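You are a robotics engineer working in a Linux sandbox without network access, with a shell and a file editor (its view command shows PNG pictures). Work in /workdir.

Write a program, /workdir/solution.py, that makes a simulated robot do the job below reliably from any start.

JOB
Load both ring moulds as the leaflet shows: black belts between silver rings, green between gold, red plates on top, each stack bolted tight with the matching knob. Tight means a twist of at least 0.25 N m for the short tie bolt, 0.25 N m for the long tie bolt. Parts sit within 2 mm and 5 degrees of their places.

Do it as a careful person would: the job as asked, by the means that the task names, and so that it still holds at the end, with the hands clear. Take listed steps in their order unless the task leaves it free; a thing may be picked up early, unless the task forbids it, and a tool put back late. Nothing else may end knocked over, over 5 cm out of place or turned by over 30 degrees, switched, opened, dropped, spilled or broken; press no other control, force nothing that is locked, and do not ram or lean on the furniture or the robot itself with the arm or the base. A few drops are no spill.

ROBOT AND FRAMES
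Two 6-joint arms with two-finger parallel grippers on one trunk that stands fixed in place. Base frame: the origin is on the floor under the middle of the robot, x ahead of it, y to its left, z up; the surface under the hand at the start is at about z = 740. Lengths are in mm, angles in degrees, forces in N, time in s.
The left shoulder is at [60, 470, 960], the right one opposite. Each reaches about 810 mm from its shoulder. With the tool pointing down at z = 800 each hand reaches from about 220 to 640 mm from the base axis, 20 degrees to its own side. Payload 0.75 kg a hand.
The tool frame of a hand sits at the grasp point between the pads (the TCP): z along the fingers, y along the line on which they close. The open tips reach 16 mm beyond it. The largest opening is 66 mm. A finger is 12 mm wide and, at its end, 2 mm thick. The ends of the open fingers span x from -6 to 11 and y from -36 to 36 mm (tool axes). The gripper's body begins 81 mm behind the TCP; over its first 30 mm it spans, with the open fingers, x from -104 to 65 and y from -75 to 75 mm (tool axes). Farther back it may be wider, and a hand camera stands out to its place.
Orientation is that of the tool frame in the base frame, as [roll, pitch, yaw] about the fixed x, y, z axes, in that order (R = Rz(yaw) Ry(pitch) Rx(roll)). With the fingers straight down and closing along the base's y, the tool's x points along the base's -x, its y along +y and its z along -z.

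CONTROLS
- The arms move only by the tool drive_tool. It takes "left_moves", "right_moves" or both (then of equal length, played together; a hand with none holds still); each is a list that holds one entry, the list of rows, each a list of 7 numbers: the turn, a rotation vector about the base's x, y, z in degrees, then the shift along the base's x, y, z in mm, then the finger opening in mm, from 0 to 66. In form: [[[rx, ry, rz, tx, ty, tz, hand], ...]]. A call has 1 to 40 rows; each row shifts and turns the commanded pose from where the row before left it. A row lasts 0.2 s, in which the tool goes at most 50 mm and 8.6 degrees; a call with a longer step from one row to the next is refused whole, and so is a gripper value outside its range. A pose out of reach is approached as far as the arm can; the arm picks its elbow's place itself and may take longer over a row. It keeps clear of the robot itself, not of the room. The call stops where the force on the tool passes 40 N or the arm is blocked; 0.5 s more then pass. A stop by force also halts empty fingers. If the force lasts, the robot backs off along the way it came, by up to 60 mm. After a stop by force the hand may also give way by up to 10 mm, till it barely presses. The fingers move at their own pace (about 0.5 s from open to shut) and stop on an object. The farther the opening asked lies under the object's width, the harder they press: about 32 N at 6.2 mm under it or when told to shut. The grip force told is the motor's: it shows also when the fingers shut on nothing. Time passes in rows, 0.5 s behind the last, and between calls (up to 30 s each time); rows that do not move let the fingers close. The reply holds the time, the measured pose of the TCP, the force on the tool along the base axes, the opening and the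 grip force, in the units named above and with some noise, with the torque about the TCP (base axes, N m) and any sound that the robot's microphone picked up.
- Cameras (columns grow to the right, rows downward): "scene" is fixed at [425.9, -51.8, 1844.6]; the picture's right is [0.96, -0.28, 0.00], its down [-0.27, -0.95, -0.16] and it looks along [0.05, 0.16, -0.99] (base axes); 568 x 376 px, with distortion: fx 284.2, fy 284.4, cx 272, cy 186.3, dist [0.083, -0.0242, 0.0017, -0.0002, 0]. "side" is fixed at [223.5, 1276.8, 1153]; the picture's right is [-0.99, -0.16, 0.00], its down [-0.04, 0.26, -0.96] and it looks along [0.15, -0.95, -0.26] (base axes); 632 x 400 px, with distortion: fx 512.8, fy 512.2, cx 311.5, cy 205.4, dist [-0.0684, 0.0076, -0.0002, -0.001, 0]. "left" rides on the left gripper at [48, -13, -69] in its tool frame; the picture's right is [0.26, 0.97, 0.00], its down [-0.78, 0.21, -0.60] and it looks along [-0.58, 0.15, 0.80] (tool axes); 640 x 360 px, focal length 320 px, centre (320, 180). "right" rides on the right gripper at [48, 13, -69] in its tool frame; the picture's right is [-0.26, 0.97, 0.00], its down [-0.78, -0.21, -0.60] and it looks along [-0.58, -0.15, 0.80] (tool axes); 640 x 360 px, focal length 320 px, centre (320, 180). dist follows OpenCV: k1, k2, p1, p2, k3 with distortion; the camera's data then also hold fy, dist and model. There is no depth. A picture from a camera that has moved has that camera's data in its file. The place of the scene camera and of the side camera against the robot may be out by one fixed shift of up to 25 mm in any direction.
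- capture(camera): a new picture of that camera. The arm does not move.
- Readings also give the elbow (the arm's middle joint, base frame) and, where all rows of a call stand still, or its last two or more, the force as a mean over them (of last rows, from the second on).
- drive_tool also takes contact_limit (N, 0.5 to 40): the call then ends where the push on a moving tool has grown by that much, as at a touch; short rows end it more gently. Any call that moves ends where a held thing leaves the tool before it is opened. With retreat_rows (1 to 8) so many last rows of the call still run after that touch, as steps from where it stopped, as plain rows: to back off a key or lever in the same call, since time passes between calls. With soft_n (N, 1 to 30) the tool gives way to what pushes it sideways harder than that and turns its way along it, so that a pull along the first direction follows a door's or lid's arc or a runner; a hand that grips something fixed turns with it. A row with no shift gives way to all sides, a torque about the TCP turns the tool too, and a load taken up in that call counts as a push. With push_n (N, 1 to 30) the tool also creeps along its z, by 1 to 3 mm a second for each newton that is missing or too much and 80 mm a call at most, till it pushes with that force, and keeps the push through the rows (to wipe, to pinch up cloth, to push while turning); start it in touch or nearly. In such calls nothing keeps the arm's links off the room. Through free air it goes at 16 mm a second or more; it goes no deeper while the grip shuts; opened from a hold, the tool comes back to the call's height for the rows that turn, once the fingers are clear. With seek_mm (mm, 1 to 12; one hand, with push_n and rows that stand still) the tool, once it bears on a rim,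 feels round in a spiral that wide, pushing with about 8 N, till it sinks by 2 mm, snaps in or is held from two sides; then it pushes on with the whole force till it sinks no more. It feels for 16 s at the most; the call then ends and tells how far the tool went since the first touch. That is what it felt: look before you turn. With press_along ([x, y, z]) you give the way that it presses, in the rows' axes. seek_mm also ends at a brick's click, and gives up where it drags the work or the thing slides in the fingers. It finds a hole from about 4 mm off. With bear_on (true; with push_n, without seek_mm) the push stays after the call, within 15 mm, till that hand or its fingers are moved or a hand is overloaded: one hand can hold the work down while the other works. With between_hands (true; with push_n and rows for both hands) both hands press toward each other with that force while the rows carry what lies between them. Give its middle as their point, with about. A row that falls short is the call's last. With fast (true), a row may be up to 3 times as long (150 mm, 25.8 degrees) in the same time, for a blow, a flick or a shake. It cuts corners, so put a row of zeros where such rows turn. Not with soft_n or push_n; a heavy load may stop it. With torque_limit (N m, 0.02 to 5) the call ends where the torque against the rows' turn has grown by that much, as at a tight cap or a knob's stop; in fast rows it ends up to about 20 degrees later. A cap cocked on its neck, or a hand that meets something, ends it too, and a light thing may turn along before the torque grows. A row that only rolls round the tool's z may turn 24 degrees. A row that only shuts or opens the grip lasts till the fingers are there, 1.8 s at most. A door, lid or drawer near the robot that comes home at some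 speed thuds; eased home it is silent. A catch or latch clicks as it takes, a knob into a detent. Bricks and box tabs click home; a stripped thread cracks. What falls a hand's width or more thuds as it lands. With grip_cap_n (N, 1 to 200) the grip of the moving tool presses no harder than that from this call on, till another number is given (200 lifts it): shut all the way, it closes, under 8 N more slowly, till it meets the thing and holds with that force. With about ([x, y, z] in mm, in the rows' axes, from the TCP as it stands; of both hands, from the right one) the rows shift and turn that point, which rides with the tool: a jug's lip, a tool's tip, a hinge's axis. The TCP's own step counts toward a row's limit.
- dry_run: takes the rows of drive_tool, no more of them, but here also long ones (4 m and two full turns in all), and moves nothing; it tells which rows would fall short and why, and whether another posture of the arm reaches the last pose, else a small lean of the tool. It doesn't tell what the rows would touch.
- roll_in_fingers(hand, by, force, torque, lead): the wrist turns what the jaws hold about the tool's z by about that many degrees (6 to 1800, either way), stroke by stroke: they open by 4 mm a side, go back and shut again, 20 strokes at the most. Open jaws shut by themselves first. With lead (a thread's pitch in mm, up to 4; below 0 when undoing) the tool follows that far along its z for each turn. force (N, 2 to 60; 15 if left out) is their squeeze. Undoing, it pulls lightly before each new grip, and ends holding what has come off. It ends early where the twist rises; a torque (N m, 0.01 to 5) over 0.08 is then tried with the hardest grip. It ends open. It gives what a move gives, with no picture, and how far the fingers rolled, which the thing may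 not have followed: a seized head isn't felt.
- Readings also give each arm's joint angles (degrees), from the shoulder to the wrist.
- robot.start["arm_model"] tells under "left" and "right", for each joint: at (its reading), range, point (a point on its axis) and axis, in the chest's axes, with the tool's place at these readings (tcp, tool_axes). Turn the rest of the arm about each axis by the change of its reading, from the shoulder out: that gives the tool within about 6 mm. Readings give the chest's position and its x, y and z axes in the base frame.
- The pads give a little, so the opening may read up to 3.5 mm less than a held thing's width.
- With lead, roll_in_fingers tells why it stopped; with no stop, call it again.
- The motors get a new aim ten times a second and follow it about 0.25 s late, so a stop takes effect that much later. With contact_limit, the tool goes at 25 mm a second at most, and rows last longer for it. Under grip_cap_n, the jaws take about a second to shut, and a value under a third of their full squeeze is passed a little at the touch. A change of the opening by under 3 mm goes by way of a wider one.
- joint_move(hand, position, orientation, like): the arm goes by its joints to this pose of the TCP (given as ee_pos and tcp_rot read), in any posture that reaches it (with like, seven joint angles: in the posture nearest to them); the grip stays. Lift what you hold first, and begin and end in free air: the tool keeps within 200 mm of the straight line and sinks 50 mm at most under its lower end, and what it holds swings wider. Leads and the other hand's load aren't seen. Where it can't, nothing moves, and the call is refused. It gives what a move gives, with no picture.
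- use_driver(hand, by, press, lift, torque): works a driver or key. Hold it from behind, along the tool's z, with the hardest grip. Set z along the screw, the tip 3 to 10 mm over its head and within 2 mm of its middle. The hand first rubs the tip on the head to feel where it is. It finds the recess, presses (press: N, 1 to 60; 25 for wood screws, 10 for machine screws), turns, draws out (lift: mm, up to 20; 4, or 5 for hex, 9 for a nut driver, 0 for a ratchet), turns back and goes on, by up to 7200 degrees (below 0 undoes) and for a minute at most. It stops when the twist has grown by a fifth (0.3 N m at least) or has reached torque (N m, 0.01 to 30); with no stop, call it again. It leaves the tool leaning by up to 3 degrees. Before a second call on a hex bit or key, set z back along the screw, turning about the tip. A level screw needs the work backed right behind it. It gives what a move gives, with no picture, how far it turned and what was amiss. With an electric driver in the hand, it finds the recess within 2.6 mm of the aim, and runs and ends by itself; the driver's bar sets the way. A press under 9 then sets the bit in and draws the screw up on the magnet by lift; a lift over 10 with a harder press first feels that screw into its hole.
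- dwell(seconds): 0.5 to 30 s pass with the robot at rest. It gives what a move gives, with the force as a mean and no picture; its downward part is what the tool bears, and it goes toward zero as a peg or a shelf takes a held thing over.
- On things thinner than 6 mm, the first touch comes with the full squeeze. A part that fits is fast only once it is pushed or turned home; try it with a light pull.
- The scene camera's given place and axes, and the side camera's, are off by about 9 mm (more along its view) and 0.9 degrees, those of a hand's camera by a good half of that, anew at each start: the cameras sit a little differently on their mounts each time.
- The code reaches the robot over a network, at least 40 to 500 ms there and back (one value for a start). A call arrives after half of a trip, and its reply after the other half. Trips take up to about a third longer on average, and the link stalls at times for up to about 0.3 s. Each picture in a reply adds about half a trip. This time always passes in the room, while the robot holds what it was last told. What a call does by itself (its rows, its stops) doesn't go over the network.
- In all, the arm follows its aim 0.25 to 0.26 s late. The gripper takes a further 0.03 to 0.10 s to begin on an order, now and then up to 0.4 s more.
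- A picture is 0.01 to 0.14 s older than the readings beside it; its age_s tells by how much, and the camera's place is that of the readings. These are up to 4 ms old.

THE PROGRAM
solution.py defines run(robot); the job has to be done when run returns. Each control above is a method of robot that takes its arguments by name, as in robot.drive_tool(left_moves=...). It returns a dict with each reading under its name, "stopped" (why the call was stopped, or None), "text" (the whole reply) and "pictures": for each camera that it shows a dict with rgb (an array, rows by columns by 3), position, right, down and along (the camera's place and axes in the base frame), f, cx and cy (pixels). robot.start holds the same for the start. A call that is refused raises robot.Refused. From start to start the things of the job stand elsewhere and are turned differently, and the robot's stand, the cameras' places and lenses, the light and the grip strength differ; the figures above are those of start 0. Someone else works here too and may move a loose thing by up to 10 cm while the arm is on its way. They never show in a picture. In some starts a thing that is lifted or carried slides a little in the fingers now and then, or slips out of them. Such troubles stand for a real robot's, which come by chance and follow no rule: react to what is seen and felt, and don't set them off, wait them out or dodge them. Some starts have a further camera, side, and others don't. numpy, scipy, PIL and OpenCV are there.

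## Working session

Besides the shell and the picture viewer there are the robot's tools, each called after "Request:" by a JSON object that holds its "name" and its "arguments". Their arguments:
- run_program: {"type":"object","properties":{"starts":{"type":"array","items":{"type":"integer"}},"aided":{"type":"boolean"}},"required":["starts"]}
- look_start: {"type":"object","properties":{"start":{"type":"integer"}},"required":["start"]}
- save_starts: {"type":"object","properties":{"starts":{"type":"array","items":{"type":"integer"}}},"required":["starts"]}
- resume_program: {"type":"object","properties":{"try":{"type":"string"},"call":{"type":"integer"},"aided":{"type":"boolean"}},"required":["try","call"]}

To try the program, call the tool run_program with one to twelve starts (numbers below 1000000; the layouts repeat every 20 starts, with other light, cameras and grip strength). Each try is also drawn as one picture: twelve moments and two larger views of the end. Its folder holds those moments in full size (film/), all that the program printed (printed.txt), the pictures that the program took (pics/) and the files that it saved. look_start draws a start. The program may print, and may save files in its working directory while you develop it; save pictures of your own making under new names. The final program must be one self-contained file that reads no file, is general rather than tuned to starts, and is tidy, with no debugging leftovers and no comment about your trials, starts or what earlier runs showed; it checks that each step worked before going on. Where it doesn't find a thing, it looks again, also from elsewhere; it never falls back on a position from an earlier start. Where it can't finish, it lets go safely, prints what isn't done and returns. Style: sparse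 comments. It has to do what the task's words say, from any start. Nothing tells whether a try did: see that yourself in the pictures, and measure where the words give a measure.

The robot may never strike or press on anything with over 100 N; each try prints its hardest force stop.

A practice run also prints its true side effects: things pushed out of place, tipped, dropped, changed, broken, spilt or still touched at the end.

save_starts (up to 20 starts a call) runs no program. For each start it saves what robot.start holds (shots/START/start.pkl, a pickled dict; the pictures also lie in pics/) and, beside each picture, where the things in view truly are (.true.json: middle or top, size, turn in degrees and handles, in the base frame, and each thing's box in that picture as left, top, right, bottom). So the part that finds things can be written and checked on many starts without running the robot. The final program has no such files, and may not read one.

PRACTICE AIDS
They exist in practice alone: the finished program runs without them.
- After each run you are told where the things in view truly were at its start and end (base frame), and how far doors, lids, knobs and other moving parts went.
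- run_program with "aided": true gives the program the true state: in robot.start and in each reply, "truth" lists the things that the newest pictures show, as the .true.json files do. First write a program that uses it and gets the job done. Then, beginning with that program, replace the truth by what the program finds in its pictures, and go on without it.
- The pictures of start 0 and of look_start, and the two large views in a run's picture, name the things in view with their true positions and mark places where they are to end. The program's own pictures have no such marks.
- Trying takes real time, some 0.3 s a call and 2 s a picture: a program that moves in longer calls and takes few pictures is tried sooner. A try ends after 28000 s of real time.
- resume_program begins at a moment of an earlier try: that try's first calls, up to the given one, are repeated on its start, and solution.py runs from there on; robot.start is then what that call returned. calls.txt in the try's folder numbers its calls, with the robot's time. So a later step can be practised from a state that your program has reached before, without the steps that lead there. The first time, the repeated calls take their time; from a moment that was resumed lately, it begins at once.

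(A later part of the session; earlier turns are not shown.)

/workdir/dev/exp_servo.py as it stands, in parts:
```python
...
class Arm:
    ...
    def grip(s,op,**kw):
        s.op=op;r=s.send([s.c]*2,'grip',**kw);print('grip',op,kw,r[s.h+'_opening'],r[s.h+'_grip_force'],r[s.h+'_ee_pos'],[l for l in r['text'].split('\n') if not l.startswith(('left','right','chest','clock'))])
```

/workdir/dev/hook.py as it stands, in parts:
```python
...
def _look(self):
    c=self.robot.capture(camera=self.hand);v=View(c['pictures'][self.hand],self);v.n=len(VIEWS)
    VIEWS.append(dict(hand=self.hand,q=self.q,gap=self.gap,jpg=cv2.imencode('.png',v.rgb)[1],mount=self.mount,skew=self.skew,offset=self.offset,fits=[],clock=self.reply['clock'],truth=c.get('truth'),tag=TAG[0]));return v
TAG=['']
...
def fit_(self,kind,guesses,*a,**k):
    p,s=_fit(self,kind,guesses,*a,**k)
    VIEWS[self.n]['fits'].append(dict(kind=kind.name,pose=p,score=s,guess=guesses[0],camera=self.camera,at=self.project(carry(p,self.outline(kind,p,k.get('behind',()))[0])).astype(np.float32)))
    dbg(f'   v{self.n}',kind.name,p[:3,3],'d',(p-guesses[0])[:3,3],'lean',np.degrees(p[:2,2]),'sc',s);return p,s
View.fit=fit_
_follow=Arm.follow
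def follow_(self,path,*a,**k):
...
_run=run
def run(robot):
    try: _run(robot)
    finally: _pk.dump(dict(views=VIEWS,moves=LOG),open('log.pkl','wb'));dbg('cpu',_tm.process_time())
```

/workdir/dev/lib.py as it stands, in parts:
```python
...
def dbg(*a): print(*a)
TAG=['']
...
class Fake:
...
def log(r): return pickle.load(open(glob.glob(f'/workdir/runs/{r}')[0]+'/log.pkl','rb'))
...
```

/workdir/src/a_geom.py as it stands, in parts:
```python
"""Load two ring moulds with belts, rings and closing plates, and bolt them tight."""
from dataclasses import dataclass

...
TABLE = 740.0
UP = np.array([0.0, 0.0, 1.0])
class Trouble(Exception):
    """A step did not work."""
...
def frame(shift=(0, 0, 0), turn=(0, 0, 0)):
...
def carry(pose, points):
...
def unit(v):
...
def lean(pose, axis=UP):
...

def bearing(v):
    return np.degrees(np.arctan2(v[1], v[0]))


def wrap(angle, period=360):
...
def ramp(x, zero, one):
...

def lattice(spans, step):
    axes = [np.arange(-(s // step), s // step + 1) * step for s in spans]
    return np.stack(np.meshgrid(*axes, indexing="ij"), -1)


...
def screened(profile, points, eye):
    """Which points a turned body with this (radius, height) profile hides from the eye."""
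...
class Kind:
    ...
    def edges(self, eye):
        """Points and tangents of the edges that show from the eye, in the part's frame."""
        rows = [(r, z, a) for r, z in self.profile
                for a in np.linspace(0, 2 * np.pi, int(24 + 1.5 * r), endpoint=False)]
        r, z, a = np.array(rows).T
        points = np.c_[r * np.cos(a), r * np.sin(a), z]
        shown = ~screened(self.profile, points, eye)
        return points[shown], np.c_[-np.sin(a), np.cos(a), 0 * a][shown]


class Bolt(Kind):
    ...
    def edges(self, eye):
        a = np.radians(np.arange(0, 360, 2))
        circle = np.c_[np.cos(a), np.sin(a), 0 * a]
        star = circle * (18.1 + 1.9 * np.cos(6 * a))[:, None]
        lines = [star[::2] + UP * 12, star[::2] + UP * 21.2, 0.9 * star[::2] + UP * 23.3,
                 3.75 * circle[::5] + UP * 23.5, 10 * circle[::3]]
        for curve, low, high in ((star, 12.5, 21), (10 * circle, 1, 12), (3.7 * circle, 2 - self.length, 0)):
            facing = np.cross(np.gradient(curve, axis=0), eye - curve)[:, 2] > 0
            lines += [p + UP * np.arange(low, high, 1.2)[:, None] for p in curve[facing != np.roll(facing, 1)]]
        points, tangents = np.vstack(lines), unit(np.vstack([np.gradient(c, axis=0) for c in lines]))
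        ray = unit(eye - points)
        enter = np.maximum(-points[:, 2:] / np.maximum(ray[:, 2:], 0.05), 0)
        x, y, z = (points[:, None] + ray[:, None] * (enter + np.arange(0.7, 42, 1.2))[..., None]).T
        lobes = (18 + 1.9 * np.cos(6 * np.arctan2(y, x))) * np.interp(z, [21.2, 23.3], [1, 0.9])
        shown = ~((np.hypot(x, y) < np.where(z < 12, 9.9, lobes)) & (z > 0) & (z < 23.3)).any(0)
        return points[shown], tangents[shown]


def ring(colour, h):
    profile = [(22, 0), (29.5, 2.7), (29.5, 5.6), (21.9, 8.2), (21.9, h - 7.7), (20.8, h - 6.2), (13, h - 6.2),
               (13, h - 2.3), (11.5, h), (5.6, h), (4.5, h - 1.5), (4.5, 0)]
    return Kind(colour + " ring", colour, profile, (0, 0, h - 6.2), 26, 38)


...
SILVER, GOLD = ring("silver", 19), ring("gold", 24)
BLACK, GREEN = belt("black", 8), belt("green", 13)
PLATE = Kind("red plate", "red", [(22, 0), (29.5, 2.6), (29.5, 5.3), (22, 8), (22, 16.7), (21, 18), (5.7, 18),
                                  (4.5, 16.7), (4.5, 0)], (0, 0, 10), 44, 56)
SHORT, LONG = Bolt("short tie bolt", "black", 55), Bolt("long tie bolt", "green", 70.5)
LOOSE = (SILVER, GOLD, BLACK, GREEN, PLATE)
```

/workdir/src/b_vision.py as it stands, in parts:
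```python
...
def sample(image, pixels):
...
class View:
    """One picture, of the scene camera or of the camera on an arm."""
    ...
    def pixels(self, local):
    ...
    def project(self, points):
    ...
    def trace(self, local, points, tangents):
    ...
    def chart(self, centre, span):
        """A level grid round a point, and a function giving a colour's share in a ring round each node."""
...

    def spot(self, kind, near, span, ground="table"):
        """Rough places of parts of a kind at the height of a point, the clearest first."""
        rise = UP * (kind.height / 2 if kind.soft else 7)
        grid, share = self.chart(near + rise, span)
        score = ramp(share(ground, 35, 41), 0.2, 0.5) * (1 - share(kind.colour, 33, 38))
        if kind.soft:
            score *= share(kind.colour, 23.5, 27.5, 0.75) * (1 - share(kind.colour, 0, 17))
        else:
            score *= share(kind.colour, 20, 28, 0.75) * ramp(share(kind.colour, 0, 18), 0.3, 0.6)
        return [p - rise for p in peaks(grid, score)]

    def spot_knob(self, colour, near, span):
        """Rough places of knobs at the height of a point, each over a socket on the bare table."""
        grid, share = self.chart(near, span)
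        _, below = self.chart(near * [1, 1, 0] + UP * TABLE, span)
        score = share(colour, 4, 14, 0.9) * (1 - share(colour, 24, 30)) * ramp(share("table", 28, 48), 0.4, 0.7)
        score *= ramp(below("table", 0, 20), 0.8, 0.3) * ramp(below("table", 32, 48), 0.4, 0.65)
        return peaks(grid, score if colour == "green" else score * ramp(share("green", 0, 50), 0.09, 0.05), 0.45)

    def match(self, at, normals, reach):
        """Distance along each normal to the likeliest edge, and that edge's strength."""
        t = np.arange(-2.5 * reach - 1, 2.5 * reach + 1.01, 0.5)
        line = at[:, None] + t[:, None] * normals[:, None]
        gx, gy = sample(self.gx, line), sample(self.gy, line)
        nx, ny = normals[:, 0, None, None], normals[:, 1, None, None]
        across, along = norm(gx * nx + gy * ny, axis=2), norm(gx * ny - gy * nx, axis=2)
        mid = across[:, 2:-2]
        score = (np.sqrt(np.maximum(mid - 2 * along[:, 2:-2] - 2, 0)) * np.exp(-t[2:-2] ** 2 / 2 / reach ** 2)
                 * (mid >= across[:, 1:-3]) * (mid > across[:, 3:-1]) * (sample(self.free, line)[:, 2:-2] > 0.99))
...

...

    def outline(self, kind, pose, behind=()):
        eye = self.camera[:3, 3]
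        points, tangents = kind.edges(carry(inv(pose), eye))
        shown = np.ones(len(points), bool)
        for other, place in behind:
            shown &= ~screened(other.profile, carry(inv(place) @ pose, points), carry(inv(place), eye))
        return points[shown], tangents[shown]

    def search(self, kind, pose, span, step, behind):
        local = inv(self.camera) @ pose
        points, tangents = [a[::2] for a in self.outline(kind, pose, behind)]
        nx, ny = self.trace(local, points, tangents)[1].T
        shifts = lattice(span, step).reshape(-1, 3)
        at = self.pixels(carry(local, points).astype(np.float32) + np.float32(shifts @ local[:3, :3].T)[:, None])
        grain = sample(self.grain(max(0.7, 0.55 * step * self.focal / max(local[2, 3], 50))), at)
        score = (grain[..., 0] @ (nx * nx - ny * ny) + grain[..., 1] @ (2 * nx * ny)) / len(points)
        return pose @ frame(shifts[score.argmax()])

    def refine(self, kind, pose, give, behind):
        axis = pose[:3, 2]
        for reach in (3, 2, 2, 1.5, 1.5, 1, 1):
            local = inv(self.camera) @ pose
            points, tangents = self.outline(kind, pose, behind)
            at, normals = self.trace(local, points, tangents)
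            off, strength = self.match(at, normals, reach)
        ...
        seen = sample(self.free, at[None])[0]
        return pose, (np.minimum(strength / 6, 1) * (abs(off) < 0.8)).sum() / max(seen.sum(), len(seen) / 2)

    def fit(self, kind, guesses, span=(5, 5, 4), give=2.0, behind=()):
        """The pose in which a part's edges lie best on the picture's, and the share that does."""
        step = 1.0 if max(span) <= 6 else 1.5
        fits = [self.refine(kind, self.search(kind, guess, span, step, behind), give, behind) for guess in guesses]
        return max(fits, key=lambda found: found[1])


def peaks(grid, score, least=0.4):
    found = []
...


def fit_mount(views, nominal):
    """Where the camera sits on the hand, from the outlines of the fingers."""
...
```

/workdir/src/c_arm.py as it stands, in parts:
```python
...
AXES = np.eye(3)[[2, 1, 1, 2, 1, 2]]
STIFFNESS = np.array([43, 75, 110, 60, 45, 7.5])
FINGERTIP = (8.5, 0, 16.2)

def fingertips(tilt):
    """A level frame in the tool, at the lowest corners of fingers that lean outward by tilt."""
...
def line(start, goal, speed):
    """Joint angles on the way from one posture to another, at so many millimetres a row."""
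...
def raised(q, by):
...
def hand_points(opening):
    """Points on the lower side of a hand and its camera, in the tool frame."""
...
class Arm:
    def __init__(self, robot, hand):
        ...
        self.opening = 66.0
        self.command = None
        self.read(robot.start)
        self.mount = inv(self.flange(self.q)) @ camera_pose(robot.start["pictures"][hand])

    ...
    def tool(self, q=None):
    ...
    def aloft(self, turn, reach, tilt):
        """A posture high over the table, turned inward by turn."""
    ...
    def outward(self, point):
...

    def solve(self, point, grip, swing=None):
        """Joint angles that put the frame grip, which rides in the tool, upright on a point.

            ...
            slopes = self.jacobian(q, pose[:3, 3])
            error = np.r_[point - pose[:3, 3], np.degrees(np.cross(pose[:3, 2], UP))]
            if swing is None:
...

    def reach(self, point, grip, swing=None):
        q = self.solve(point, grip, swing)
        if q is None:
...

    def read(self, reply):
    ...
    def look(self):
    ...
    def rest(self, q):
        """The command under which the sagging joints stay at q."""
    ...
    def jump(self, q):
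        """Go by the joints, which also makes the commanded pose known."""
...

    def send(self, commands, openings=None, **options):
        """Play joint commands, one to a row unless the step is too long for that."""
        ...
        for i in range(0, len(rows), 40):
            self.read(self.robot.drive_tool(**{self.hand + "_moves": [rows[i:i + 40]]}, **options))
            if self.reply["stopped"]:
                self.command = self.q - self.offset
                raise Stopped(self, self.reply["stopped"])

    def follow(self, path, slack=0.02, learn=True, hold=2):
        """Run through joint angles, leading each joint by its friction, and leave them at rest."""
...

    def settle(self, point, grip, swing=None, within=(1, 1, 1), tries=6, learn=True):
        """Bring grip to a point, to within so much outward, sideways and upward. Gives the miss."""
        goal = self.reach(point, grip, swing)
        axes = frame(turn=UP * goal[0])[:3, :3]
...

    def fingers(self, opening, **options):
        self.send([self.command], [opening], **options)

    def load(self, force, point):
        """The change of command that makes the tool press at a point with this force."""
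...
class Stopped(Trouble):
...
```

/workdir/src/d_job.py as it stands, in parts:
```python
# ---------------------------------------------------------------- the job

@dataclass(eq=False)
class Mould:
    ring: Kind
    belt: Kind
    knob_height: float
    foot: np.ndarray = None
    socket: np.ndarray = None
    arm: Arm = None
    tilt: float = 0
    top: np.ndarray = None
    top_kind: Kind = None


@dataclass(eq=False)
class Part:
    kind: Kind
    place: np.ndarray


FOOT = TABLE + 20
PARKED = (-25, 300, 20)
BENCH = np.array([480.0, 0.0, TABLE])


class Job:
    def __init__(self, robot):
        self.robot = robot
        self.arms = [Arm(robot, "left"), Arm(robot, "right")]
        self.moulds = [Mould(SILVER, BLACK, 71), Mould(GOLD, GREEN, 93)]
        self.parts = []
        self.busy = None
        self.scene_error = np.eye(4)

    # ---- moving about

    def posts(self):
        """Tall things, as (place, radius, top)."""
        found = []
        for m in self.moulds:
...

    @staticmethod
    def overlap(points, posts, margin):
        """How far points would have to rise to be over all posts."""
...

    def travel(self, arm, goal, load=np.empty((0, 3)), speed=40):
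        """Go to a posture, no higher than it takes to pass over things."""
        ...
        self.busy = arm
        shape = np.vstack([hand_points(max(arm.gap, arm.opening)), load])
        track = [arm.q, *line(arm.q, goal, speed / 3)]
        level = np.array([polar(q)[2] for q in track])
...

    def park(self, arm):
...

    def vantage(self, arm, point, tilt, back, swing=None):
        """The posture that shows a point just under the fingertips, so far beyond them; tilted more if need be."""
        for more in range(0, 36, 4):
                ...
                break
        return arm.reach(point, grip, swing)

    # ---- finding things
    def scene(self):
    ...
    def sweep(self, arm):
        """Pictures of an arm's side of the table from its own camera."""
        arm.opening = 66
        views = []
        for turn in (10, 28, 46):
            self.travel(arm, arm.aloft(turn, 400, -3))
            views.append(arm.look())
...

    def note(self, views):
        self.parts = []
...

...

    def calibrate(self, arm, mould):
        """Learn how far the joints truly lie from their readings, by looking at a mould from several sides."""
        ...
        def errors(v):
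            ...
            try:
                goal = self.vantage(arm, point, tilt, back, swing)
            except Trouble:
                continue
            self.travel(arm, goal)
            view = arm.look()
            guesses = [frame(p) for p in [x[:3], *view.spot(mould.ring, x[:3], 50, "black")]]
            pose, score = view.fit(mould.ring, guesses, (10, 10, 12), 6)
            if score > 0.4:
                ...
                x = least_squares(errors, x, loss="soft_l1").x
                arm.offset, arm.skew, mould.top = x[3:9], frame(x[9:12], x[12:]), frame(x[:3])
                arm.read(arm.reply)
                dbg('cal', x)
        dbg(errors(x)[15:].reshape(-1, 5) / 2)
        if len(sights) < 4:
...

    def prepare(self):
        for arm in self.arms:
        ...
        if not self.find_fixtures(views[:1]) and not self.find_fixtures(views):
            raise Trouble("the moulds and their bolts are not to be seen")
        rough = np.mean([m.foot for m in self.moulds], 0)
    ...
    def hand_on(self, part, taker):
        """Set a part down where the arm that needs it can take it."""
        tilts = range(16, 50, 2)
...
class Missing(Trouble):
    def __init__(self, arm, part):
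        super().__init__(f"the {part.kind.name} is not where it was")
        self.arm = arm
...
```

```bash
cd /workdir && python3 - <<'E'
s=open('src/a_geom.py').read()
s=s.replace('''def ring(colour, h):''','''def column(top, radius):
    """A solid that reaches down from a point, as (profile, pose)."""
    return [(0, -120), (radius, -120), (radius, 0), (0, 0)], frame(top)


def ring(colour, h):''')
s=s.replace('''def bearing(v):''','''def upright(pose):
    return frame(pose[:3, 3], UP * bearing(pose[:3, 0]))


def bearing(v):''')
open('src/a_geom.py','w').write(s)

s=open('src/b_vision.py').read()
s=s.replace('''def spot(self, kind, near, span, ground="table"):
        """Rough places of parts of a kind at the height of a point, the clearest first."""''','''def spot(self, kind, near, span, bare=0.2, ground="table"):
        """Rough places of parts at the height of a point, with a share of bare ground round them; clearest first."""''')
s=s.replace("ramp(share(ground, 35, 41), 0.2, 0.5)","ramp(share(ground, 35, 42), bare, bare + 0.25)")
a=s.index('    def outline'); b=s.index('    def refine')
s=s[:a]+'''    def outline(self, kind, pose, behind=()):
        """A part's edges that other solids don't hide, and how many there are without those solids."""
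        eye = self.camera[:3, 3]
        points, tangents = kind.edges(carry(inv(pose), eye))
        shown = np.ones(len(points), bool)
        for profile, place in behind:
            shown &= ~screened(profile, carry(inv(place) @ pose, points), carry(inv(place), eye))
        shown[0] = True
        return points[shown], tangents[shown], len(points)

    def search(self, kind, pose, shifts, grain, behind):
        """The best of a pose's shifts, as (score, pose)."""
        points, tangents, count = self.outline(kind, pose, behind)
        points, tangents, local = points[::2], tangents[::2], inv(self.camera) @ pose
        nx, ny = self.trace(local, points, tangents)[1].T
        at = self.pixels(np.float32(carry(local, points)) + np.float32(shifts @ self.camera[:3, :3])[:, None])
        found = sample(grain, at)
        score = (found[..., 0] @ (nx * nx - ny * ny) + found[..., 1] @ (2 * nx * ny)) / count
        return score.max(), frame(shifts[score.argmax()]) @ pose

'''+s[b:]
s=s.replace("points, tangents = self.outline(kind, pose, behind)\n            at, normals","points, tangents, count = self.outline(kind, pose, behind)\n            at, normals")
s=s.replace("max(seen.sum(), len(seen) / 2)","max(seen.sum(), count / 2)")
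a=s.index('        fits = [self.refine(kind, self.search'); b=s.index('def peaks')
s=s[:a]+'''        distance = max((inv(self.camera) @ guesses[0])[2, 3], 50)
        shifts, grain = lattice(span, step).reshape(-1, 3), self.grain(max(0.7, 0.55 * step * self.focal / distance))
        return self.best(kind, [self.search(kind, guess, shifts, grain, behind) for guess in guesses], give, behind)

    def best(self, kind, candidates, give, behind):
        candidates = sorted(candidates, key=lambda found: -found[0])[:12]
        fits = [self.refine(kind, pose, give, behind) for _, pose in candidates]
        return max(fits, key=lambda found: found[1], default=(None, 0))

    def tint(self, kind, pose):
        """The share of a part's rim that shows its colour."""
        at = self.project(carry(pose, circle(26, kind.height - 1.5 if kind.soft else 6.8)))[None]
        seen = sample(self.free, at)
        return (sample(self.colour(kind.colour), at) * seen).sum() / max(seen.sum(), 1)

    def hunt(self, kind, grounds, span, others=(), behind=()):
        """Like fit, for a part that has come down anyhow near one of some points, away from others."""
        candidates = []
        for ground in grounds:
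            grid, share = self.chart(ground + UP * 10, span)
            likely = share(kind.colour, 0, 30) > 0.1
            for other in others:
                likely &= norm((grid - other)[..., :2], axis=-1) > 25
            grain = self.grain(450 / norm(ground - self.camera[:3, 3]))
            for tilt in range(0, 50, 8) if likely.any() else ():
                for axis in circle(1, 0, min(1 + tilt * 3 // 4, 24)):
                    pose = frame(ground + UP * 0.38 * tilt, axis * tilt)
                    candidates.append(self.search(kind, pose, (grid[likely] - ground) * [1, 1, 0], grain, ()))
        return self.best(kind, candidates, 10, behind)


'''+s[b:]
open('src/b_vision.py','w').write(s)

s=open('src/a_geom.py').read()
s=s.replace('''def lattice(''','''def circle(radius, height, count=36):
    a = np.linspace(0, 2 * np.pi, count, endpoint=False)
    return np.c_[radius * np.cos(a), radius * np.sin(a), height + 0 * a]


def lattice(''')
s=s.replace('''        rows = [(r, z, a) for r, z in self.profile
                for a in np.linspace(0, 2 * np.pi, int(24 + 1.5 * r), endpoint=False)]
        r, z, a = np.array(rows).T
        points = np.c_[r * np.cos(a), r * np.sin(a), z]
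        shown = ~screened(self.profile, points, eye)
        return points[shown], np.c_[-np.sin(a), np.cos(a), 0 * a][shown]''','''        points = np.vstack([circle(r, z, int(24 + 1.5 * r)) for r, z in self.profile])
        points = points[~screened(self.profile, points, eye)]
        return points, unit(np.cross(UP, points))''')
s=s.replace('''        a = np.radians(np.arange(0, 360, 2))
        circle = np.c_[np.cos(a), np.sin(a), 0 * a]
        star = circle * (18.1 + 1.9 * np.cos(6 * a))[:, None]
        lines = [star[::2] + UP * 12, star[::2] + UP * 21.2, 0.9 * star[::2] + UP * 23.3,
                 3.75 * circle[::5] + UP * 23.5, 10 * circle[::3]]
        for curve, low, high in ((star, 12.5, 21), (10 * circle, 1, 12), (3.7 * circle, 2 - self.length, 0)):''','''        hoop = circle(1, 0, 180)
        star = hoop * (18.1 + 1.9 * np.cos(np.radians(12 * np.arange(180))))[:, None]
        lines = [star[::2] + UP * 12, star[::2] + UP * 21.2, 0.9 * star[::2] + UP * 23.3,
                 circle(3.75, 23.5), circle(10, 0, 60)]
        for curve, low, high in ((star, 12.5, 21), (10 * hoop, 1, 12), (3.7 * hoop, 2 - self.length, 0)):''')
open('src/a_geom.py','w').write(s)

s=open('src/c_arm.py').read()
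s=s.replace('''    def solve(self, point, grip, swing=None):
        """Joint angles that put the frame grip, which rides in the tool, upright on a point.''','''    def solve(self, point, grip, swing=None, axis=UP):
        """Joint angles that put the frame grip, which rides in the tool, on a point with its z along an axis.''')
s=s.replace("np.degrees(np.cross(pose[:3, 2], UP))]","np.degrees(np.cross(pose[:3, 2], axis))]\n            slopes[3:5] -= np.outer(axis[:2], axis @ slopes[3:])")
s=s.replace('''    def reach(self, point, grip, swing=None):
        q = self.solve(point, grip, swing)''','''    def reach(self, point, grip, swing=None, axis=UP):
        q = self.solve(point, grip, swing, axis)''')
s=s.replace('''tries=6, learn=True):''','''tries=6, learn=True, axis=UP):''').replace("goal = self.reach(point, grip, swing)","goal = self.reach(point, grip, swing, axis)")
s=s.replace('''        self.command = None
''','''        self.command = self.held = self.grip = None
''')
a=s.index('    def fingers')
s=s[:a]+'''    def swing(self, point, grip, goal, step):
        """Turn the hand about the upright through a point, by so many degrees a row."""
        start = wrap(bearing((self.tool() @ grip)[:3, 0]) - bearing(self.outward(point)))
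        swings = np.linspace(start, goal, int(abs(goal - start) / step) + 2)[1:]
        self.follow([self.reach(point, grip, swing) for swing in swings], learn=False)

    def rise(self, by):
        self.follow(line(self.q, raised(self.q, by), 9), hold=0, learn=False)

    def shut(self):
        self.send([self.command], [0])

    def release(self, opening):
        """Take the strain off the joints, then open."""
        self.send([self.rest(self.q)] * 3, [self.opening, opening, opening])
        self.held = None

    def grips(self, kind):
        return max(kind.width - 5, 2) < self.gap < kind.width + 3
'''
s=s.replace('raise Stopped(self, self.reply["stopped"])','raise Trouble(self.reply["stopped"])')
s=s.replace('STIFFNESS = np.array([43, 75, 110, 60, 45, 7.5])\n','')
s=s.replace('def send(self, commands, openings=None, **options):','def send(self, commands, openings=None):').replace('[rows[i:i + 40]]}, **options))','[rows[i:i + 40]]}))')
open('src/c_arm.py','w').write(s)

s=open('src/d_job.py').read()
head='''# ---------------------------------------------------------------- the job

FOOT = TABLE + 16
PARKED = (-25, 300, 20)
BENCH = np.array([480.0, 0.0, TABLE])


@dataclass(eq=False)
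class Mould:
    ring: Kind
    belt: Kind
    bolt: Bolt
    foot: np.ndarray = None
    socket: np.ndarray = None
    arm: Arm = None
    tilt: float = 0
    top: np.ndarray = None
    top_kind: Kind = None

    def seat(self, kind):
        """Where the frame of the next part belongs."""
        return self.top + UP * (5.8 if kind.soft else PLATE.height if kind is self.bolt else self.ring.height - 6.5)


@dataclass(eq=False)
class Part:
    kind: Kind
    pose: np.ndarray
    fallen: bool = False

    @property
    def place(self):
        return self.pose[:3, 3]


class Job:
    def __init__(self, robot):
        self.robot = robot
        self.arms = [Arm(robot, "left"), Arm(robot, "right")]
        self.moulds = [Mould(SILVER, BLACK, SHORT), Mould(GOLD, GREEN, LONG)]
        self.parts = []
        self.misses = []
        self.busy = None
        self.scene_error = np.eye(4)

    # ---- moving about

    def posts(self):
        """Tall things, as (place, radius, top)."""
        stacks = [(m.top, 30, m.top[2] + m.top_kind.height) for m in self.moulds if m.top is not None]
        return stacks + [(m.socket, 20, m.socket[2] + m.bolt.height) for m in self.moulds if m.socket is not None]

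'''
mid=s[s.index('    @staticmethod\n    def overlap'):s.index('    def note')]
mid=mid.replace('def travel(self, arm, goal, load=np.empty((0, 3)), speed=40):','def travel(self, arm, goal):')
mid=mid.replace('''        shape = np.vstack([hand_points(max(arm.gap, arm.opening)), load])
''','''        load = [carry(arm.grip, circle(r, z, 12)) for r, z in arm.held.profile[:2]] if arm.held else []
        shape, speed = np.vstack([hand_points(max(arm.gap, arm.opening)), *load]), 30 if arm.held else 40
''')
mid=mid.replace('''    def vantage(self, arm, point, tilt, back, swing=None):
        """The posture that shows a point just under the fingertips, so far beyond them; tilted more if need be."""''','''    def look_at(self, arm, point, tilt, back, swing=None):
        """A picture that shows a point just under the fingertips, so far beyond them; tilted more if need be."""''')
mid=mid.replace('''        return arm.reach(point, grip, swing)
''','''        arm.opening = 66
        self.travel(arm, arm.reach(point, grip, swing))
        return arm.look()
''')
cal=s[s.index('    def calibrate'):s.index('    def prepare')]
cal=cal.replace('''            try:
                goal = self.vantage(arm, point, tilt, back, swing)
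            except Trouble:
                continue
            self.travel(arm, goal)
            view = arm.look()
''','''            view = self.look_at(arm, point, tilt, back, swing)
''').replace('50, "black")','50, ground="black")').replace("frame(x[9:12], x[12:]), frame(x[:3])","frame(x[9:12], x[12:]), x[:3]").replace("                dbg('cal', x)\n","").replace("dbg(errors(x)[15:].reshape(-1, 5) / 2)","dbg('cal', x, errors(x)[15:].std() / 2)")
open('/tmp/d_head.py','w').write(head+mid)
open('/tmp/d_cal.py','w').write(cal)
E
cat > /tmp/d_1.py <<'E'
    def note(self, views, bare=0.55):
        """List the parts that lie on the table."""
        self.parts = [p for p in self.parts if p.fallen]
        for view in views:
            for kind in LOOSE:
                for place in view.spot(kind, BENCH, 560, bare):
                    taken = [p.place for p in self.parts] + [post[0] for post in self.posts()]
                    if all(norm((place - other)[:2]) > 45 for other in taken):
                        self.parts.append(Part(kind, frame(place)))
        dbg(len(self.parts), *[f'{p.kind.colour}{p.place[:2].round()}' for p in self.parts])

    def find_fixtures(self, views):
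        feet = [[p for view in views for p in view.spot(m.ring, BENCH + UP * (FOOT - TABLE), 560, ground="black")]
                for m in self.moulds]
        pairs = [(a, b) for a in feet[0] for b in feet[1] if 80 < norm(a - b) < 140]
        for mould, foot in zip(self.moulds, pairs[0] if pairs else ()):
            mould.foot, mould.top, mould.top_kind = foot, foot, mould.ring
            places = [p for view in views for p in view.spot_knob(mould.bolt, BENCH, 560)]
            mould.socket = next((p for p in places if all(norm((p - f)[:2]) > 110 for f in pairs[0])), None)
        return all(m.socket is not None for m in self.moulds)

E
cat > /tmp/d_2.py <<'E'
    def prepare(self):
        for arm in self.arms * 2:
            if arm.command is None:
                with suppress(self.robot.Refused):
                    arm.jump(arm.aloft(*PARKED))
        if any(arm.command is None for arm in self.arms):
            raise Trouble("the arms cannot be moved aside")
        views = [self.scene()]
        for arm in self.arms:
            own = self.sweep(arm)
            arm.mount = fit_mount(own, arm.mount)
            views += own
        if not self.find_fixtures(views[:1]) and not self.find_fixtures(views):
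            raise Trouble("the moulds and their bolts are not to be seen")
        rough = np.mean([m.foot for m in self.moulds], 0)
        for arm, mould in zip(self.arms, sorted(self.moulds, key=lambda m: -m.foot[1])):
            self.calibrate(arm, mould)
            self.inspect(mould)
            dbg('mould', mould.foot, mould.tilt, norm((mould.foot - arm.shoulder)[:2]))
        self.scene_error = frame((np.mean([m.foot for m in self.moulds], 0) - rough) * [1, 1, 0])
        for mould in self.moulds:
            mould.socket = carry(self.scene_error, mould.socket)
        self.note([self.scene()])

    def inspect(self, mould, behind=()):
        """Look at the top of a stack, and note anew where it is."""
        view = self.look_at(mould.arm, mould.top + UP * (mould.top_kind.height + 6), mould.tilt, 30)
        pose, score = view.fit(mould.top_kind, [frame(mould.top)], (4, 4, 3), behind=behind)
        if score > 0.55:
            mould.top = pose[:3, 3]
        return view

    def find_fallen(self, kind, near):
        """Search round a place, from several sides, for a part that has come down there."""
        TAG[0] = 'hunt ' + kind.colour
        ground = np.r_[near[:2], TABLE]
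        others = [p.place for p in self.parts if p.kind is kind] + [m.foot for m in self.moulds]
        stacks = [column(m.top + UP * 12, 24) for m in self.moulds]
        tops = [m.top + UP * (m.top_kind.height - drop) for m in self.moulds for drop in (2, 10)
                if norm((m.top - ground)[:2]) < 60]
        for arm in sorted(self.arms, key=lambda a: norm(ground - a.shoulder)):
            for swing in (0, 30, -30) if arm.solve(ground, fingertips(44)) is not None else ():
                view = self.look_at(arm, ground + UP * 35, 10, 150, swing)
                pose, score = max(view.hunt(kind, [ground, ground + UP * 11], 80, others, stacks),
                                  view.hunt(kind, tops, 24), key=lambda found: found[1] * self.is_loose(kind, found[0]))
                if score > 0.45 and self.is_loose(kind, pose) and view.tint(kind, pose) > 0.25:
                    self.parts.append(Part(kind, pose, fallen=True))
                    return

    def is_loose(self, kind, pose):
        """Whether a pose is not that of a part which has been stacked."""
        return pose is not None and not any(
            norm((pose[:3, 3] - m.top)[:2]) < 10 and pose[2, 3] < m.top[2] + (0 if kind.soft else 6) for m in self.moulds)

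    def doubt(self, part):
        return sum(kind is part.kind and norm((place - part.place)[:2]) < 30 for kind, place in self.misses)

    # ---- handling loose parts

    def grasp_plan(self, arm, part, tilt):
        """(cost, grip, swing) of the best way to take a part at this tilt."""
        others = [post for post in self.posts() if post[2] > part.place[2] + 12]
        others += [(p.place, 26, p.place[2] + p.kind.height) for p in self.parts if p is not part]
        a, b = [m.foot for m in self.moulds]
        others += [(a + t * (b - a), 44, FOOT - 4) for t in np.linspace(-0.2, 1.2, 5)]
        best = (np.inf, None, None)
        for side in (arm.side, -arm.side) if part.kind.soft else (arm.side,):
            grip = part.kind.grip(tilt, side)
            for swing in (None, 20, -20, 35, -35, 55, -55):
                q = arm.solve(part.place, grip, swing, part.pose[:3, 2])
                if q is not None:
                    cloud = carry(arm.tool(q), hand_points(part.kind.opening))
                    cost = sum(20 * (self.overlap(cloud, others, m) > -m / 2) for m in (-8, -4, 0, 4, 8, 12))
                    cost += 100 * (cloud[:, 2].min() < min(TABLE, part.place[2]) - 2)
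                    cost += abs(swing or 0) / 4 + 3 * max(0, 38 - q[2]) + 10 * max(0, q[1] - 68) + (side != arm.side)
                    best = min(best, (cost, grip, swing), key=lambda plan: plan[0])
                if best[0] < 5:
                    return best
        return best

    def pick(self, arm, part, tilt):
        kind = part.kind
        TAG[0] = 'pick ' + kind.colour
        view = self.look_at(arm, part.place + UP * 12, min(tilt, 28), 60)
        guesses = [part.pose] + [frame(p) for p in view.spot(kind, part.place, 26)[:1]]
        self.locate(part, *view.fit(kind, guesses, (9, 9, 7), 4))
        cost, grip, swing = self.grasp_plan(arm, part, tilt)
        dbg(arm.hand, 'pick', kind.name, part.place, 'tilt', tilt, 'cost', cost, swing, 't', arm.reply['clock'])
        if grip is None:
            raise Trouble(f"the {kind.name} is out of reach")
        axis, arm.opening = part.pose[:3, 2], kind.opening
        self.travel(arm, arm.reach(part.place + axis * (kind.height - kind.grip_at[2] + 8), grip, swing, axis))
        self.locate(part, *arm.look().fit(kind, [part.pose], (4, 4, 3)))
        arm.settle(part.place + UP * 0.3, grip, swing, (1.5, 1.5, 0.8), axis=axis)
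        arm.shut()
        dbg('   gap', arm.gap, arm.reply[arm.hand + '_grip_force'])
        if not arm.grips(kind):
            raise Trouble(f"the fingers missed the {kind.name}")
        arm.held, arm.grip = kind, grip
        self.parts.remove(part)

    @staticmethod
    def locate(part, pose, score):
        if score < 0.35:
            raise Trouble(f"the {part.kind.name} is not where it was")
        part.pose = pose if lean(pose) > 3 else upright(pose)

    @staticmethod
    def regard(arm):
        """See how the held part lies in the fingers. Gives by how much that has changed."""
        kind, view = arm.held, arm.look()
        if not arm.grips(kind):
            raise Trouble(f"the {kind.name} is no longer held as it was")
        pose, score = view.fit(kind, [arm.tool() @ arm.grip], give=6)
        if score < 0.55:
            slid = [arm.tool() @ frame(FINGERTIP, (0, a, 0)) @ inv(frame(FINGERTIP)) @ arm.grip for a in range(-28, 29, 7)]
            pose, score = view.fit(kind, slid, (9, 9, 9), 8)
        if score < 0.3:
            raise Trouble(f"the {kind.name} is not to be made out in the fingers")
        grip = inv(arm.tool()) @ pose
        if kind.soft and lean(grip, arm.grip[:3, 2]) < 6:
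            grip[:3, :3] = arm.grip[:3, :3]
        end = [0, 0, kind.profile[0][1]]
        change, arm.grip = norm(carry(grip, end) - carry(arm.grip, end)), grip
        return change

    def free_spot(self, arms):
        """A bare place on the table that these arms reach."""
        grid, share = self.scene().chart(BENCH, 400)
        reach = np.max([norm((grid - arm.shoulder)[..., :2], axis=-1) for arm in arms], 0)
        cost = np.maximum(reach, 570) + 3000 * np.maximum(0, 0.99 - share("table", 0, 48, 1))
        cost += 2 * np.maximum(0, 380 - reach) + 0.2 * np.maximum(0, 400 - grid[..., 0])
        for place, _, _ in self.posts():
            cost += 3 * np.maximum(0, 115 - norm((grid - place)[..., :2], axis=-1))
        dbg('free', cost.min(), grid[np.unravel_index(cost.argmin(), cost.shape)])
        return grid[np.unravel_index(cost.argmin(), cost.shape)]

    def set_down(self, arm, spot):
        TAG[0] = 'relay'
        part = Part(arm.held, frame(spot))
        self.travel(arm, arm.reach(spot + UP * 18, arm.grip))
        arm.follow(line(arm.q, arm.reach(spot - UP * 5, arm.grip), 8), learn=False)
        arm.release(part.kind.opening)
        self.parts.append(part)
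        arm.rise(18)
        return part

    def hand_on(self, part, taker):
        """Set a part down where the arm that needs it can take it."""
        def cost(plan):
            return self.grasp_plan(plan[0], part, plan[1])[0] + abs(plan[1] - 24) / 2

        spot = self.free_spot(self.arms)
        plans = [(arm, tilt) for arm in self.arms for tilt in range(12, 50, 4)
                 if arm.solve(spot + 15 * arm.outward(spot), fingertips(tilt)) is not None]
        giver, tilt = min(plans, key=cost, default=(taker, 44))
        self.pick(giver, part, tilt)
        return self.set_down(giver, spot)

    def fetch(self, mould, kind):
        arm = mould.arm
        if all(p.kind is not kind for p in self.parts):
            self.note([self.scene()])
        if all(p.kind is not kind or self.doubt(p) > 1 for p in self.parts):
            self.note([self.scene(), *self.sweep(self.arms[0]), *self.sweep(self.arms[1])], 0.45)
        costs = {p: self.grasp_plan(arm, p, mould.tilt)[0] for p in self.parts if p.kind is kind}
        if not costs:
            raise Trouble(f"no {kind.name} is to be seen")
        part = min(costs, key=lambda p: min(costs[p], 50) + p.place[0] / 100 + 100 * (self.doubt(p) - p.fallen))
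        try:
            if costs[part] > 30 or self.doubt(part):
                part = self.hand_on(part, arm)
            self.pick(arm, part, mould.tilt)
        except Trouble:
            self.misses.append((kind, part.place))
            raise

    def recover(self):
        """Get the working hand clear after a trouble. Gives the place where it lost what it held."""
        arm, lost = self.busy, None
        if arm is None:
            return None
        if arm.held and arm.gap < 1.5:
            lost, arm.held = (arm.tool() @ arm.grip)[:3, 3], None
        if not arm.held:
            arm.opening = min(66, arm.gap + 14)
        with suppress(Trouble):
            arm.rise(90)
        with suppress(self.robot.Refused):
            arm.jump(arm.q)
        return lost

    # ---- stacking

    def place(self, mould):
        arm, kind = mould.arm, mould.arm.held
        TAG[0] = 'place ' + kind.colour
        seat = mould.seat(kind)
        self.travel(arm, arm.reach(seat + UP * (26 if kind.soft else 18), arm.grip))
        self.regard(arm)
        for _ in range(3):
            if kind.soft:
                arm.settle(seat + UP * 5, arm.grip, None, (0.6, 0.6, 1.2), 8)
                if self.regard(arm) < 1.3:
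                    break
            else:
                arm.settle(seat + UP * 10, arm.grip, None, (1.5, 1.5, 2.5), 4)
                if arm.settle(seat - UP, arm.grip, None, (2, 2, 2), 2, learn=False)[2] < 3.5:
                    break
                self.regard(arm)
        arm.release(kind.opening)
        arm.rise(22)

    def nudge(self, mould, pose):
        """Ease a belt that has caught on the core into its groove, holding it lightly from outside."""
        arm, seat = mould.arm, mould.seat(mould.belt)
        grip, aside = fingertips(mould.tilt) @ frame(-UP * 2), (pose[:3, 3] - seat) * [1, 1, 0]
        self.travel(arm, arm.reach(seat + aside + UP * 28, grip))
        arm.settle(seat + aside, grip, tries=3, learn=False)
        arm.release(54)
        arm.settle(seat - unit(aside), grip, None, (0.6, 0.6, 2), 3, learn=False)
        arm.release(66)
        arm.rise(28)

    def is_seated(self, mould, kind):
        TAG[0] = 'check ' + kind.colour
        if not kind.soft:
            seat = mould.seat(kind)
            view = self.look_at(mould.arm, seat + UP * (kind.height + 6), mould.tilt, 30)
            pose, score = view.fit(kind, [frame(seat)], (5, 5, 6), 5)
            if score < 0.45 or lean(pose) > 2.5 or (abs(pose[:3, 3] - seat) > [3.5, 3.5, 2.5]).any():
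                return False
            mould.top, mould.top_kind = pose[:3, 3], kind
            return True
        for _ in range(4):
            view = self.inspect(mould, [(kind.profile, frame(mould.seat(kind)))])
            seat, core = mould.seat(kind), [(mould.ring.profile, frame(mould.top))]
            pose, score = view.fit(kind, [frame(seat)], (4, 4, 5), 6, core)
            dbg('   tint', view.tint(kind, pose))
            if min(score, view.tint(kind, pose)) > 0.45 and lean(pose) < 2.5 and norm(pose[:3, 3] - seat) < 2:
                return True
            pose, score = view.hunt(kind, [seat, seat + UP * 7], 12, behind=core)
            if min(score, view.tint(kind, pose)) < 0.4 or pose[2, 3] < seat[2] - 2:
                break
            dbg('NUDGE')
            self.nudge(mould, pose)
        return False

    def stack(self, mould, kind):
        """Put the next part on a mould, and go on till it is seen to sit there."""
        for _ in range(10):
            try:
                if not mould.arm.held:
                    self.fetch(mould, kind)
                self.place(mould)
                last_seen = mould.top
            except Trouble as trouble:
                dbg('TROUBLE', trouble)
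                last_seen = self.recover()
            if last_seen is not None and norm((last_seen - mould.top)[:2]) < 40 and self.is_seated(mould, kind):
                return
            dbg('RETRY', last_seen)
            if last_seen is not None:
                self.find_fallen(kind, last_seen)
            self.put_back()
            self.note([self.scene()])
        raise Trouble(f"no {kind.name} could be seated on the {mould.ring.colour} mould")

    def put_back(self):
        for arm in self.arms:
            if arm.held in LOOSE:
                self.set_down(arm, self.free_spot([arm]))

    # ---- bolting

    def bolt_tilt(self, mould):
        """The least tilt at which the hand reaches the bolt in its socket and can turn it on the stack."""
        seat, clear = mould.seat(mould.bolt), UP * (mould.bolt.length + 25)
        stations = ((seat, 32), (seat, -32), (seat + clear, 0), (mould.socket + clear, 30), (mould.socket, -30))
        for tilt in range(20, 50, 2):
            postures = [mould.arm.solve(point, mould.bolt.grip(tilt), swing) for point, swing in stations]
            if all(q is not None and q[2] > 46 for q in postures):
                break
        return tilt

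    @staticmethod
    def see_knob(view, bolt, near, span, sunk):
        """The pose of a standing bolt whose shaft is hidden from so far under its hub, or None."""
        guesses = [frame(near, UP * turn) for turn in range(0, 60, 10)]
        pose, score = view.fit(bolt, guesses, span, 3, [column(near - UP * sunk, 16 + span[0])])
        return pose if score > 0.4 else None

    def take_bolt(self, mould, grip):
        arm, bolt = mould.arm, mould.bolt
        TAG[0] = 'take bolt'
        view = self.look_at(arm, mould.socket + UP * 17, 15, 90)
        knob = self.see_knob(view, bolt, mould.socket, (27, 27, 9), 18)
        if knob is None:
            raise Trouble(f"the {bolt.name} is not in its socket")
        mould.socket = knob[:3, 3]
        swing = wrap(bearing(knob[:3, 0]) - bearing(arm.outward(mould.socket)), 60)
        self.travel(arm, arm.reach(mould.socket + UP * 26, grip, swing))
        knob = self.see_knob(arm.look(), bolt, mould.socket, (5, 5, 4), 18)
        if knob is None:
            raise Trouble(f"the {bolt.name} is not in its socket")
        arm.settle(knob[:3, 3], grip, swing)
        arm.shut()
        if not arm.grips(bolt):
            raise Trouble(f"the fingers missed the {bolt.name}")
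        arm.held, arm.grip = bolt, grip
        arm.rise(bolt.length + 5)

    def insert(self, mould):
        arm, bolt = mould.arm, mould.bolt
        TAG[0] = 'insert'
        seat = mould.seat(bolt)
        self.regard(arm)
        self.travel(arm, arm.reach(seat + UP * (bolt.length + 20), arm.grip))
        for aside in (np.zeros(3), np.zeros(3), *circle(2, 0, 5)):
            self.regard(arm)
            arm.settle(seat + aside + UP * (bolt.length + 6), arm.grip, None, (0.7, 0.7, 2.5), 8)
            arm.follow(line(arm.q, raised(arm.q, -20), 4), learn=False)
            dbg('   in', (arm.tool() @ arm.grip)[:3, 3] - seat - UP * bolt.length)
            if (arm.tool() @ arm.grip)[2, 3] < seat[2] + bolt.length - 6:
                arm.follow(line(arm.q, arm.reach(seat + UP * 2, arm.grip), 4), learn=False)
                dbg('   down', (arm.tool() @ arm.grip)[:3, 3] - seat)
                if (arm.tool() @ arm.grip)[2, 3] < seat[2] + bolt.length / 2:
                    return arm.release(bolt.opening)
            arm.rise(seat[2] + bolt.length + 10 - (arm.tool() @ arm.grip)[2, 3])
        raise Trouble(f"the {bolt.name} does not go into its stack")

    def tighten(self, mould, grip):
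        """Turn the knob stroke by stroke, till it is down and the hardest grip turns it no further."""
        arm, bolt, seat = mould.arm, mould.bolt, mould.seat(mould.bolt)
        TAG[0] = 'turn'
        knob = self.see_knob(arm.look(), bolt, seat + UP * 4, (4, 4, 6), 4)
        stroke, stalls = 26, 0
        for _ in range(100):
            if knob is None:
                raise Trouble(f"the {bolt.name} is not to be seen in its stack")
            centre = knob[:3, 3]
            arm.swing(centre, grip, stroke, 7)
            arm.settle(centre, grip, stroke, (2, 3, 2), 3)
            arm.shut()
            gripped = arm.grips(bolt)
            arm.swing(centre - UP, grip, -stroke, stroke / 5)
            twist = arm.reply[arm.hand + "_moment"][2]
            arm.release(bolt.opening)
            before, knob = knob, self.see_knob(arm.look(), bolt, centre, (3, 3, 3), 1)
            if knob is not None and gripped:
                turned = (bearing(before[:3, 0]) - bearing(knob[:3, 0]) + 3) % 60 - 3
                dbg('   stroke', knob[:3, 3] - seat, 'turned', turned, 'twist', twist)
                down = knob[2, 3] < seat[2] + 1.5
                stroke = 14 if down and turned < 1.5 * stroke else 26
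                stalls = stalls + 1 if down and turned < 3 else 0
                if stalls == 3:
                    mould.top, mould.top_kind = knob[:3, 3], bolt
                    return arm.rise(40)
        raise Trouble(f"the {bolt.name} does not come tight")

    def fasten(self, mould):
        grip = mould.bolt.grip(self.bolt_tilt(mould))
        dbg('bolt tilt', self.bolt_tilt(mould))
        self.take_bolt(mould, grip)
        self.insert(mould)
        self.tighten(mould, grip)


def run(robot):
    job = Job(robot)
    job.prepare()
    for level in range(4):
        for mould in job.moulds:
            job.stack(mould, mould.belt)
        for mould in job.moulds:
            job.stack(mould, mould.ring if level < 3 else PLATE)
    for mould in job.moulds:
        job.fasten(mould)
    job.park(job.busy)
    dbg('DONE')
E
cat /tmp/d_head.py /tmp/d_1.py /tmp/d_cal.py /tmp/d_2.py > src/d_job.py
sed -i 's/^from dataclasses import dataclass/from contextlib import suppress\nfrom dataclasses import dataclass/' src/a_geom.py
python3 - <<'E'
s=open('/workdir/src/b_vision.py').read()
a=s.index('    def spot_knob'); b=s.index('    def match')
s=s[:a]+'''    def spot_knob(self, bolt, near, span):
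        """Rough places of bolts that stand in sockets on the bare table."""
        colour = bolt.colour
        grid, share = self.chart(near + UP * (bolt.length + 17), span)
        _, below = self.chart(near, span)
        score = share(colour, 4, 14, 0.9) * (1 - share(colour, 24, 30)) * ramp(share("table", 28, 48), 0.4, 0.7)
        score *= ramp(below("table", 0, 20), 0.8, 0.3) * ramp(below("table", 32, 48), 0.4, 0.65)
        if colour != "green":
            score *= ramp(share("green", 0, 50), 0.09, 0.05)
        return [p - UP * 17 for p in peaks(grid, score, 0.45)]

'''+s[b:]
open('/workdir/src/b_vision.py','w').write(s)
s=open('/workdir/dev/hook.py').read()
s=s.replace('''_follow=Arm.follow''','''_hunt=View.hunt
def hunt_(self,kind,grounds,*a,**k):
    p,s=_hunt(self,kind,grounds,*a,**k)
    if p is not None:
        VIEWS[self.n]['fits'].append(dict(kind=kind.name,pose=p,score=s,args=(grounds,a,k),camera=self.camera,at=self.project(carry(p,self.outline(kind,p)[0])).astype(np.float32)))
        dbg(f'   v{self.n} hunt',kind.name,p[:3,3],'lean',np.degrees(p[:2,2]),'sc',s,'tint',self.tint(kind,p))
    return p,s
View.hunt=hunt_
STATES=[];NC=[0]
class _R:
    def __init__(s,r): s.r=r;s.start=r.start;s.Refused=r.Refused
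    def __getattr__(s,k):
        def f(**a): NC[0]+=1;return getattr(s.r,k)(**a)
        return f
def _state(job):
    return dict(call=NC[0],arms=[{k:getattr(a,k) for k in('mount','skew','offset','trim','command','opening')} for a in job.arms],busy=job.busy and job.busy.hand,err=job.scene_error,
      moulds=[dict(foot=m.foot,socket=m.socket,tilt=m.tilt,top=m.top,top_kind=m.top_kind.name,arm=m.arm.hand) for m in job.moulds],parts=[(p.kind.name,p.pose) for p in job.parts])
def _wrap(f):
    def g(job,m,*a): STATES.append(_state(job));dbg('STEP',len(STATES)-1,m.ring.colour,*[k.name for k in a],'call',NC[0]);return f(job,m,*a)
    return g
Job.stack=_wrap(Job.stack);Job.fasten=_wrap(Job.fasten)
_follow=Arm.follow''').replace('try: _run(robot)','try: _run(_R(robot))').replace("k.get('behind',())","k.get('behind',a[2] if len(a)>2 else ())").replace("cv2.imencode('.png',v.rgb)","cv2.imencode('.jpg',v.rgb,[1,97,cv2.IMWRITE_JPEG_SAMPLING_FACTOR,cv2.IMWRITE_JPEG_SAMPLING_FACTOR_444])")
open('/workdir/dev/hook.py','w').write(s)
E
sed -i "s/dict(views=VIEWS,moves=LOG)/dict(views=VIEWS,moves=LOG,states=STATES)/" dev/hook.py
sh dev/build.sh; python3 -m pyflakes solution.py 2>&1 | head; df -h /workdir | tail -1; du -sh runs/017_start0; cd dev; python3 - <<'E'
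from lib import *
import time
V=log('017_start0')['views']
for i,k in ((31,BLACK),(38,GREEN),(56,BLACK),(88,BLACK),(44,SILVER),(39,SILVER),(50,GOLD)):
    v=view(V[i]);f=V[i]['fits'][-1];t=time.time();p,s=v.fit(k,[f['guess']],(4,4,5),6);print(k.name,p[:3,3]-f['pose'][:3,3],s,v.tint(k,p),time.time()-t)
v=view(V[131]);t=time.time();top=V[131]['fits'][0]['pose'][:3,3];p,s=v.hunt(GREEN,[top+UP*5.8,top+UP*12.8],12,behind=[(GOLD.profile,frame(top))]);print(p[:3,3]-top,lean(p),s,v.tint(GREEN,p),time.time()-t)
V=log('019_start0')['views'];t=time.time();print(Job.see_knob(view(V[0]),SHORT,np.array([574,398,795.]),(27,27,9),18),time.time()-t)
a=Arm(Fake(),'left');ax=unit(np.array([.3,.2,1]))
for sw in (None,20):
  q=a.solve(np.array([450,200,750.]),GREEN.grip(24),sw,ax);print(q,(a.tool(q)@GREEN.grip(24))[:3,2:].T,ax)
for i in (0,9,4,11): v=View(load(i)['pictures']['scene']);print(v.spot_knob(SHORT,BENCH,560),v.spot_knob(LONG,BENCH,560),[len(v.spot(k,BENCH,560,.55)) for k in LOOSE])
E
```

```text
python3.13: No module named pyflakes
/dev/vda        252G  2.4G   79G   3% /
97M	runs/017_start0
black belt [-0.05  0.08  0.13] 0.6331188811897296 1.0 0.035630226135253906
green belt [-0.01 -0.01  0.  ] 0.7597765363128491 1.0 0.029109477996826172
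black belt [ 0.02 -0.01 -0.01] 0.6258886101823259 1.0 0.02746725082397461
black belt [-0.04  0.03  0.02] 0.3474597763643674 0.0 0.028643369674682617
silver ring [ 0. -0. -0.] 0.7807907371021571 0.9999131 0.03521466255187988
silver ring [ 0.01 -0.01 -0.01] 0.8006910162972659 0.9689986 0.037485361099243164
gold ring [-0. -0.  0.] 0.8202141666499938 1.0 0.03522515296936035
[ 1.33  0.57 11.82] 12.863888431360483 0.8355263157894737 1.0 0.29116129875183105
[[  0.87  -0.49  -0.01 584.26]
 [  0.49   0.87  -0.   406.94]
 [  0.01   0.     1.   795.44]
 [  0.     0.     0.     1.  ]] 0.648881196975708
[-31.63  33.62 100.14   0.    38.59 -49.25] [[  0.28   0.19   0.94]
 [450.   200.   750.  ]] [0.28 0.19 0.94]
[-26.29  33.7  102.97 -21.25  31.4    0.69] [[  0.28   0.19   0.94]
 [450.   200.   750.  ]] [0.28 0.19 0.94]
[array([578., 396., 795.])] [array([ 576. , -326. ,  810.5])] [3, 3, 4, 4, 2]
[array([628., 332., 795.])] [array([ 644. , -384. ,  810.5])] [3, 2, 3, 4, 2]
[array([594., 258., 795.])] [array([ 596. , -460. ,  810.5])] [3, 3, 1, 4, 2]
[array([534., 342., 795.])] [array([ 546. , -376. ,  810.5])] [2, 2, 3, 3, 2]
```

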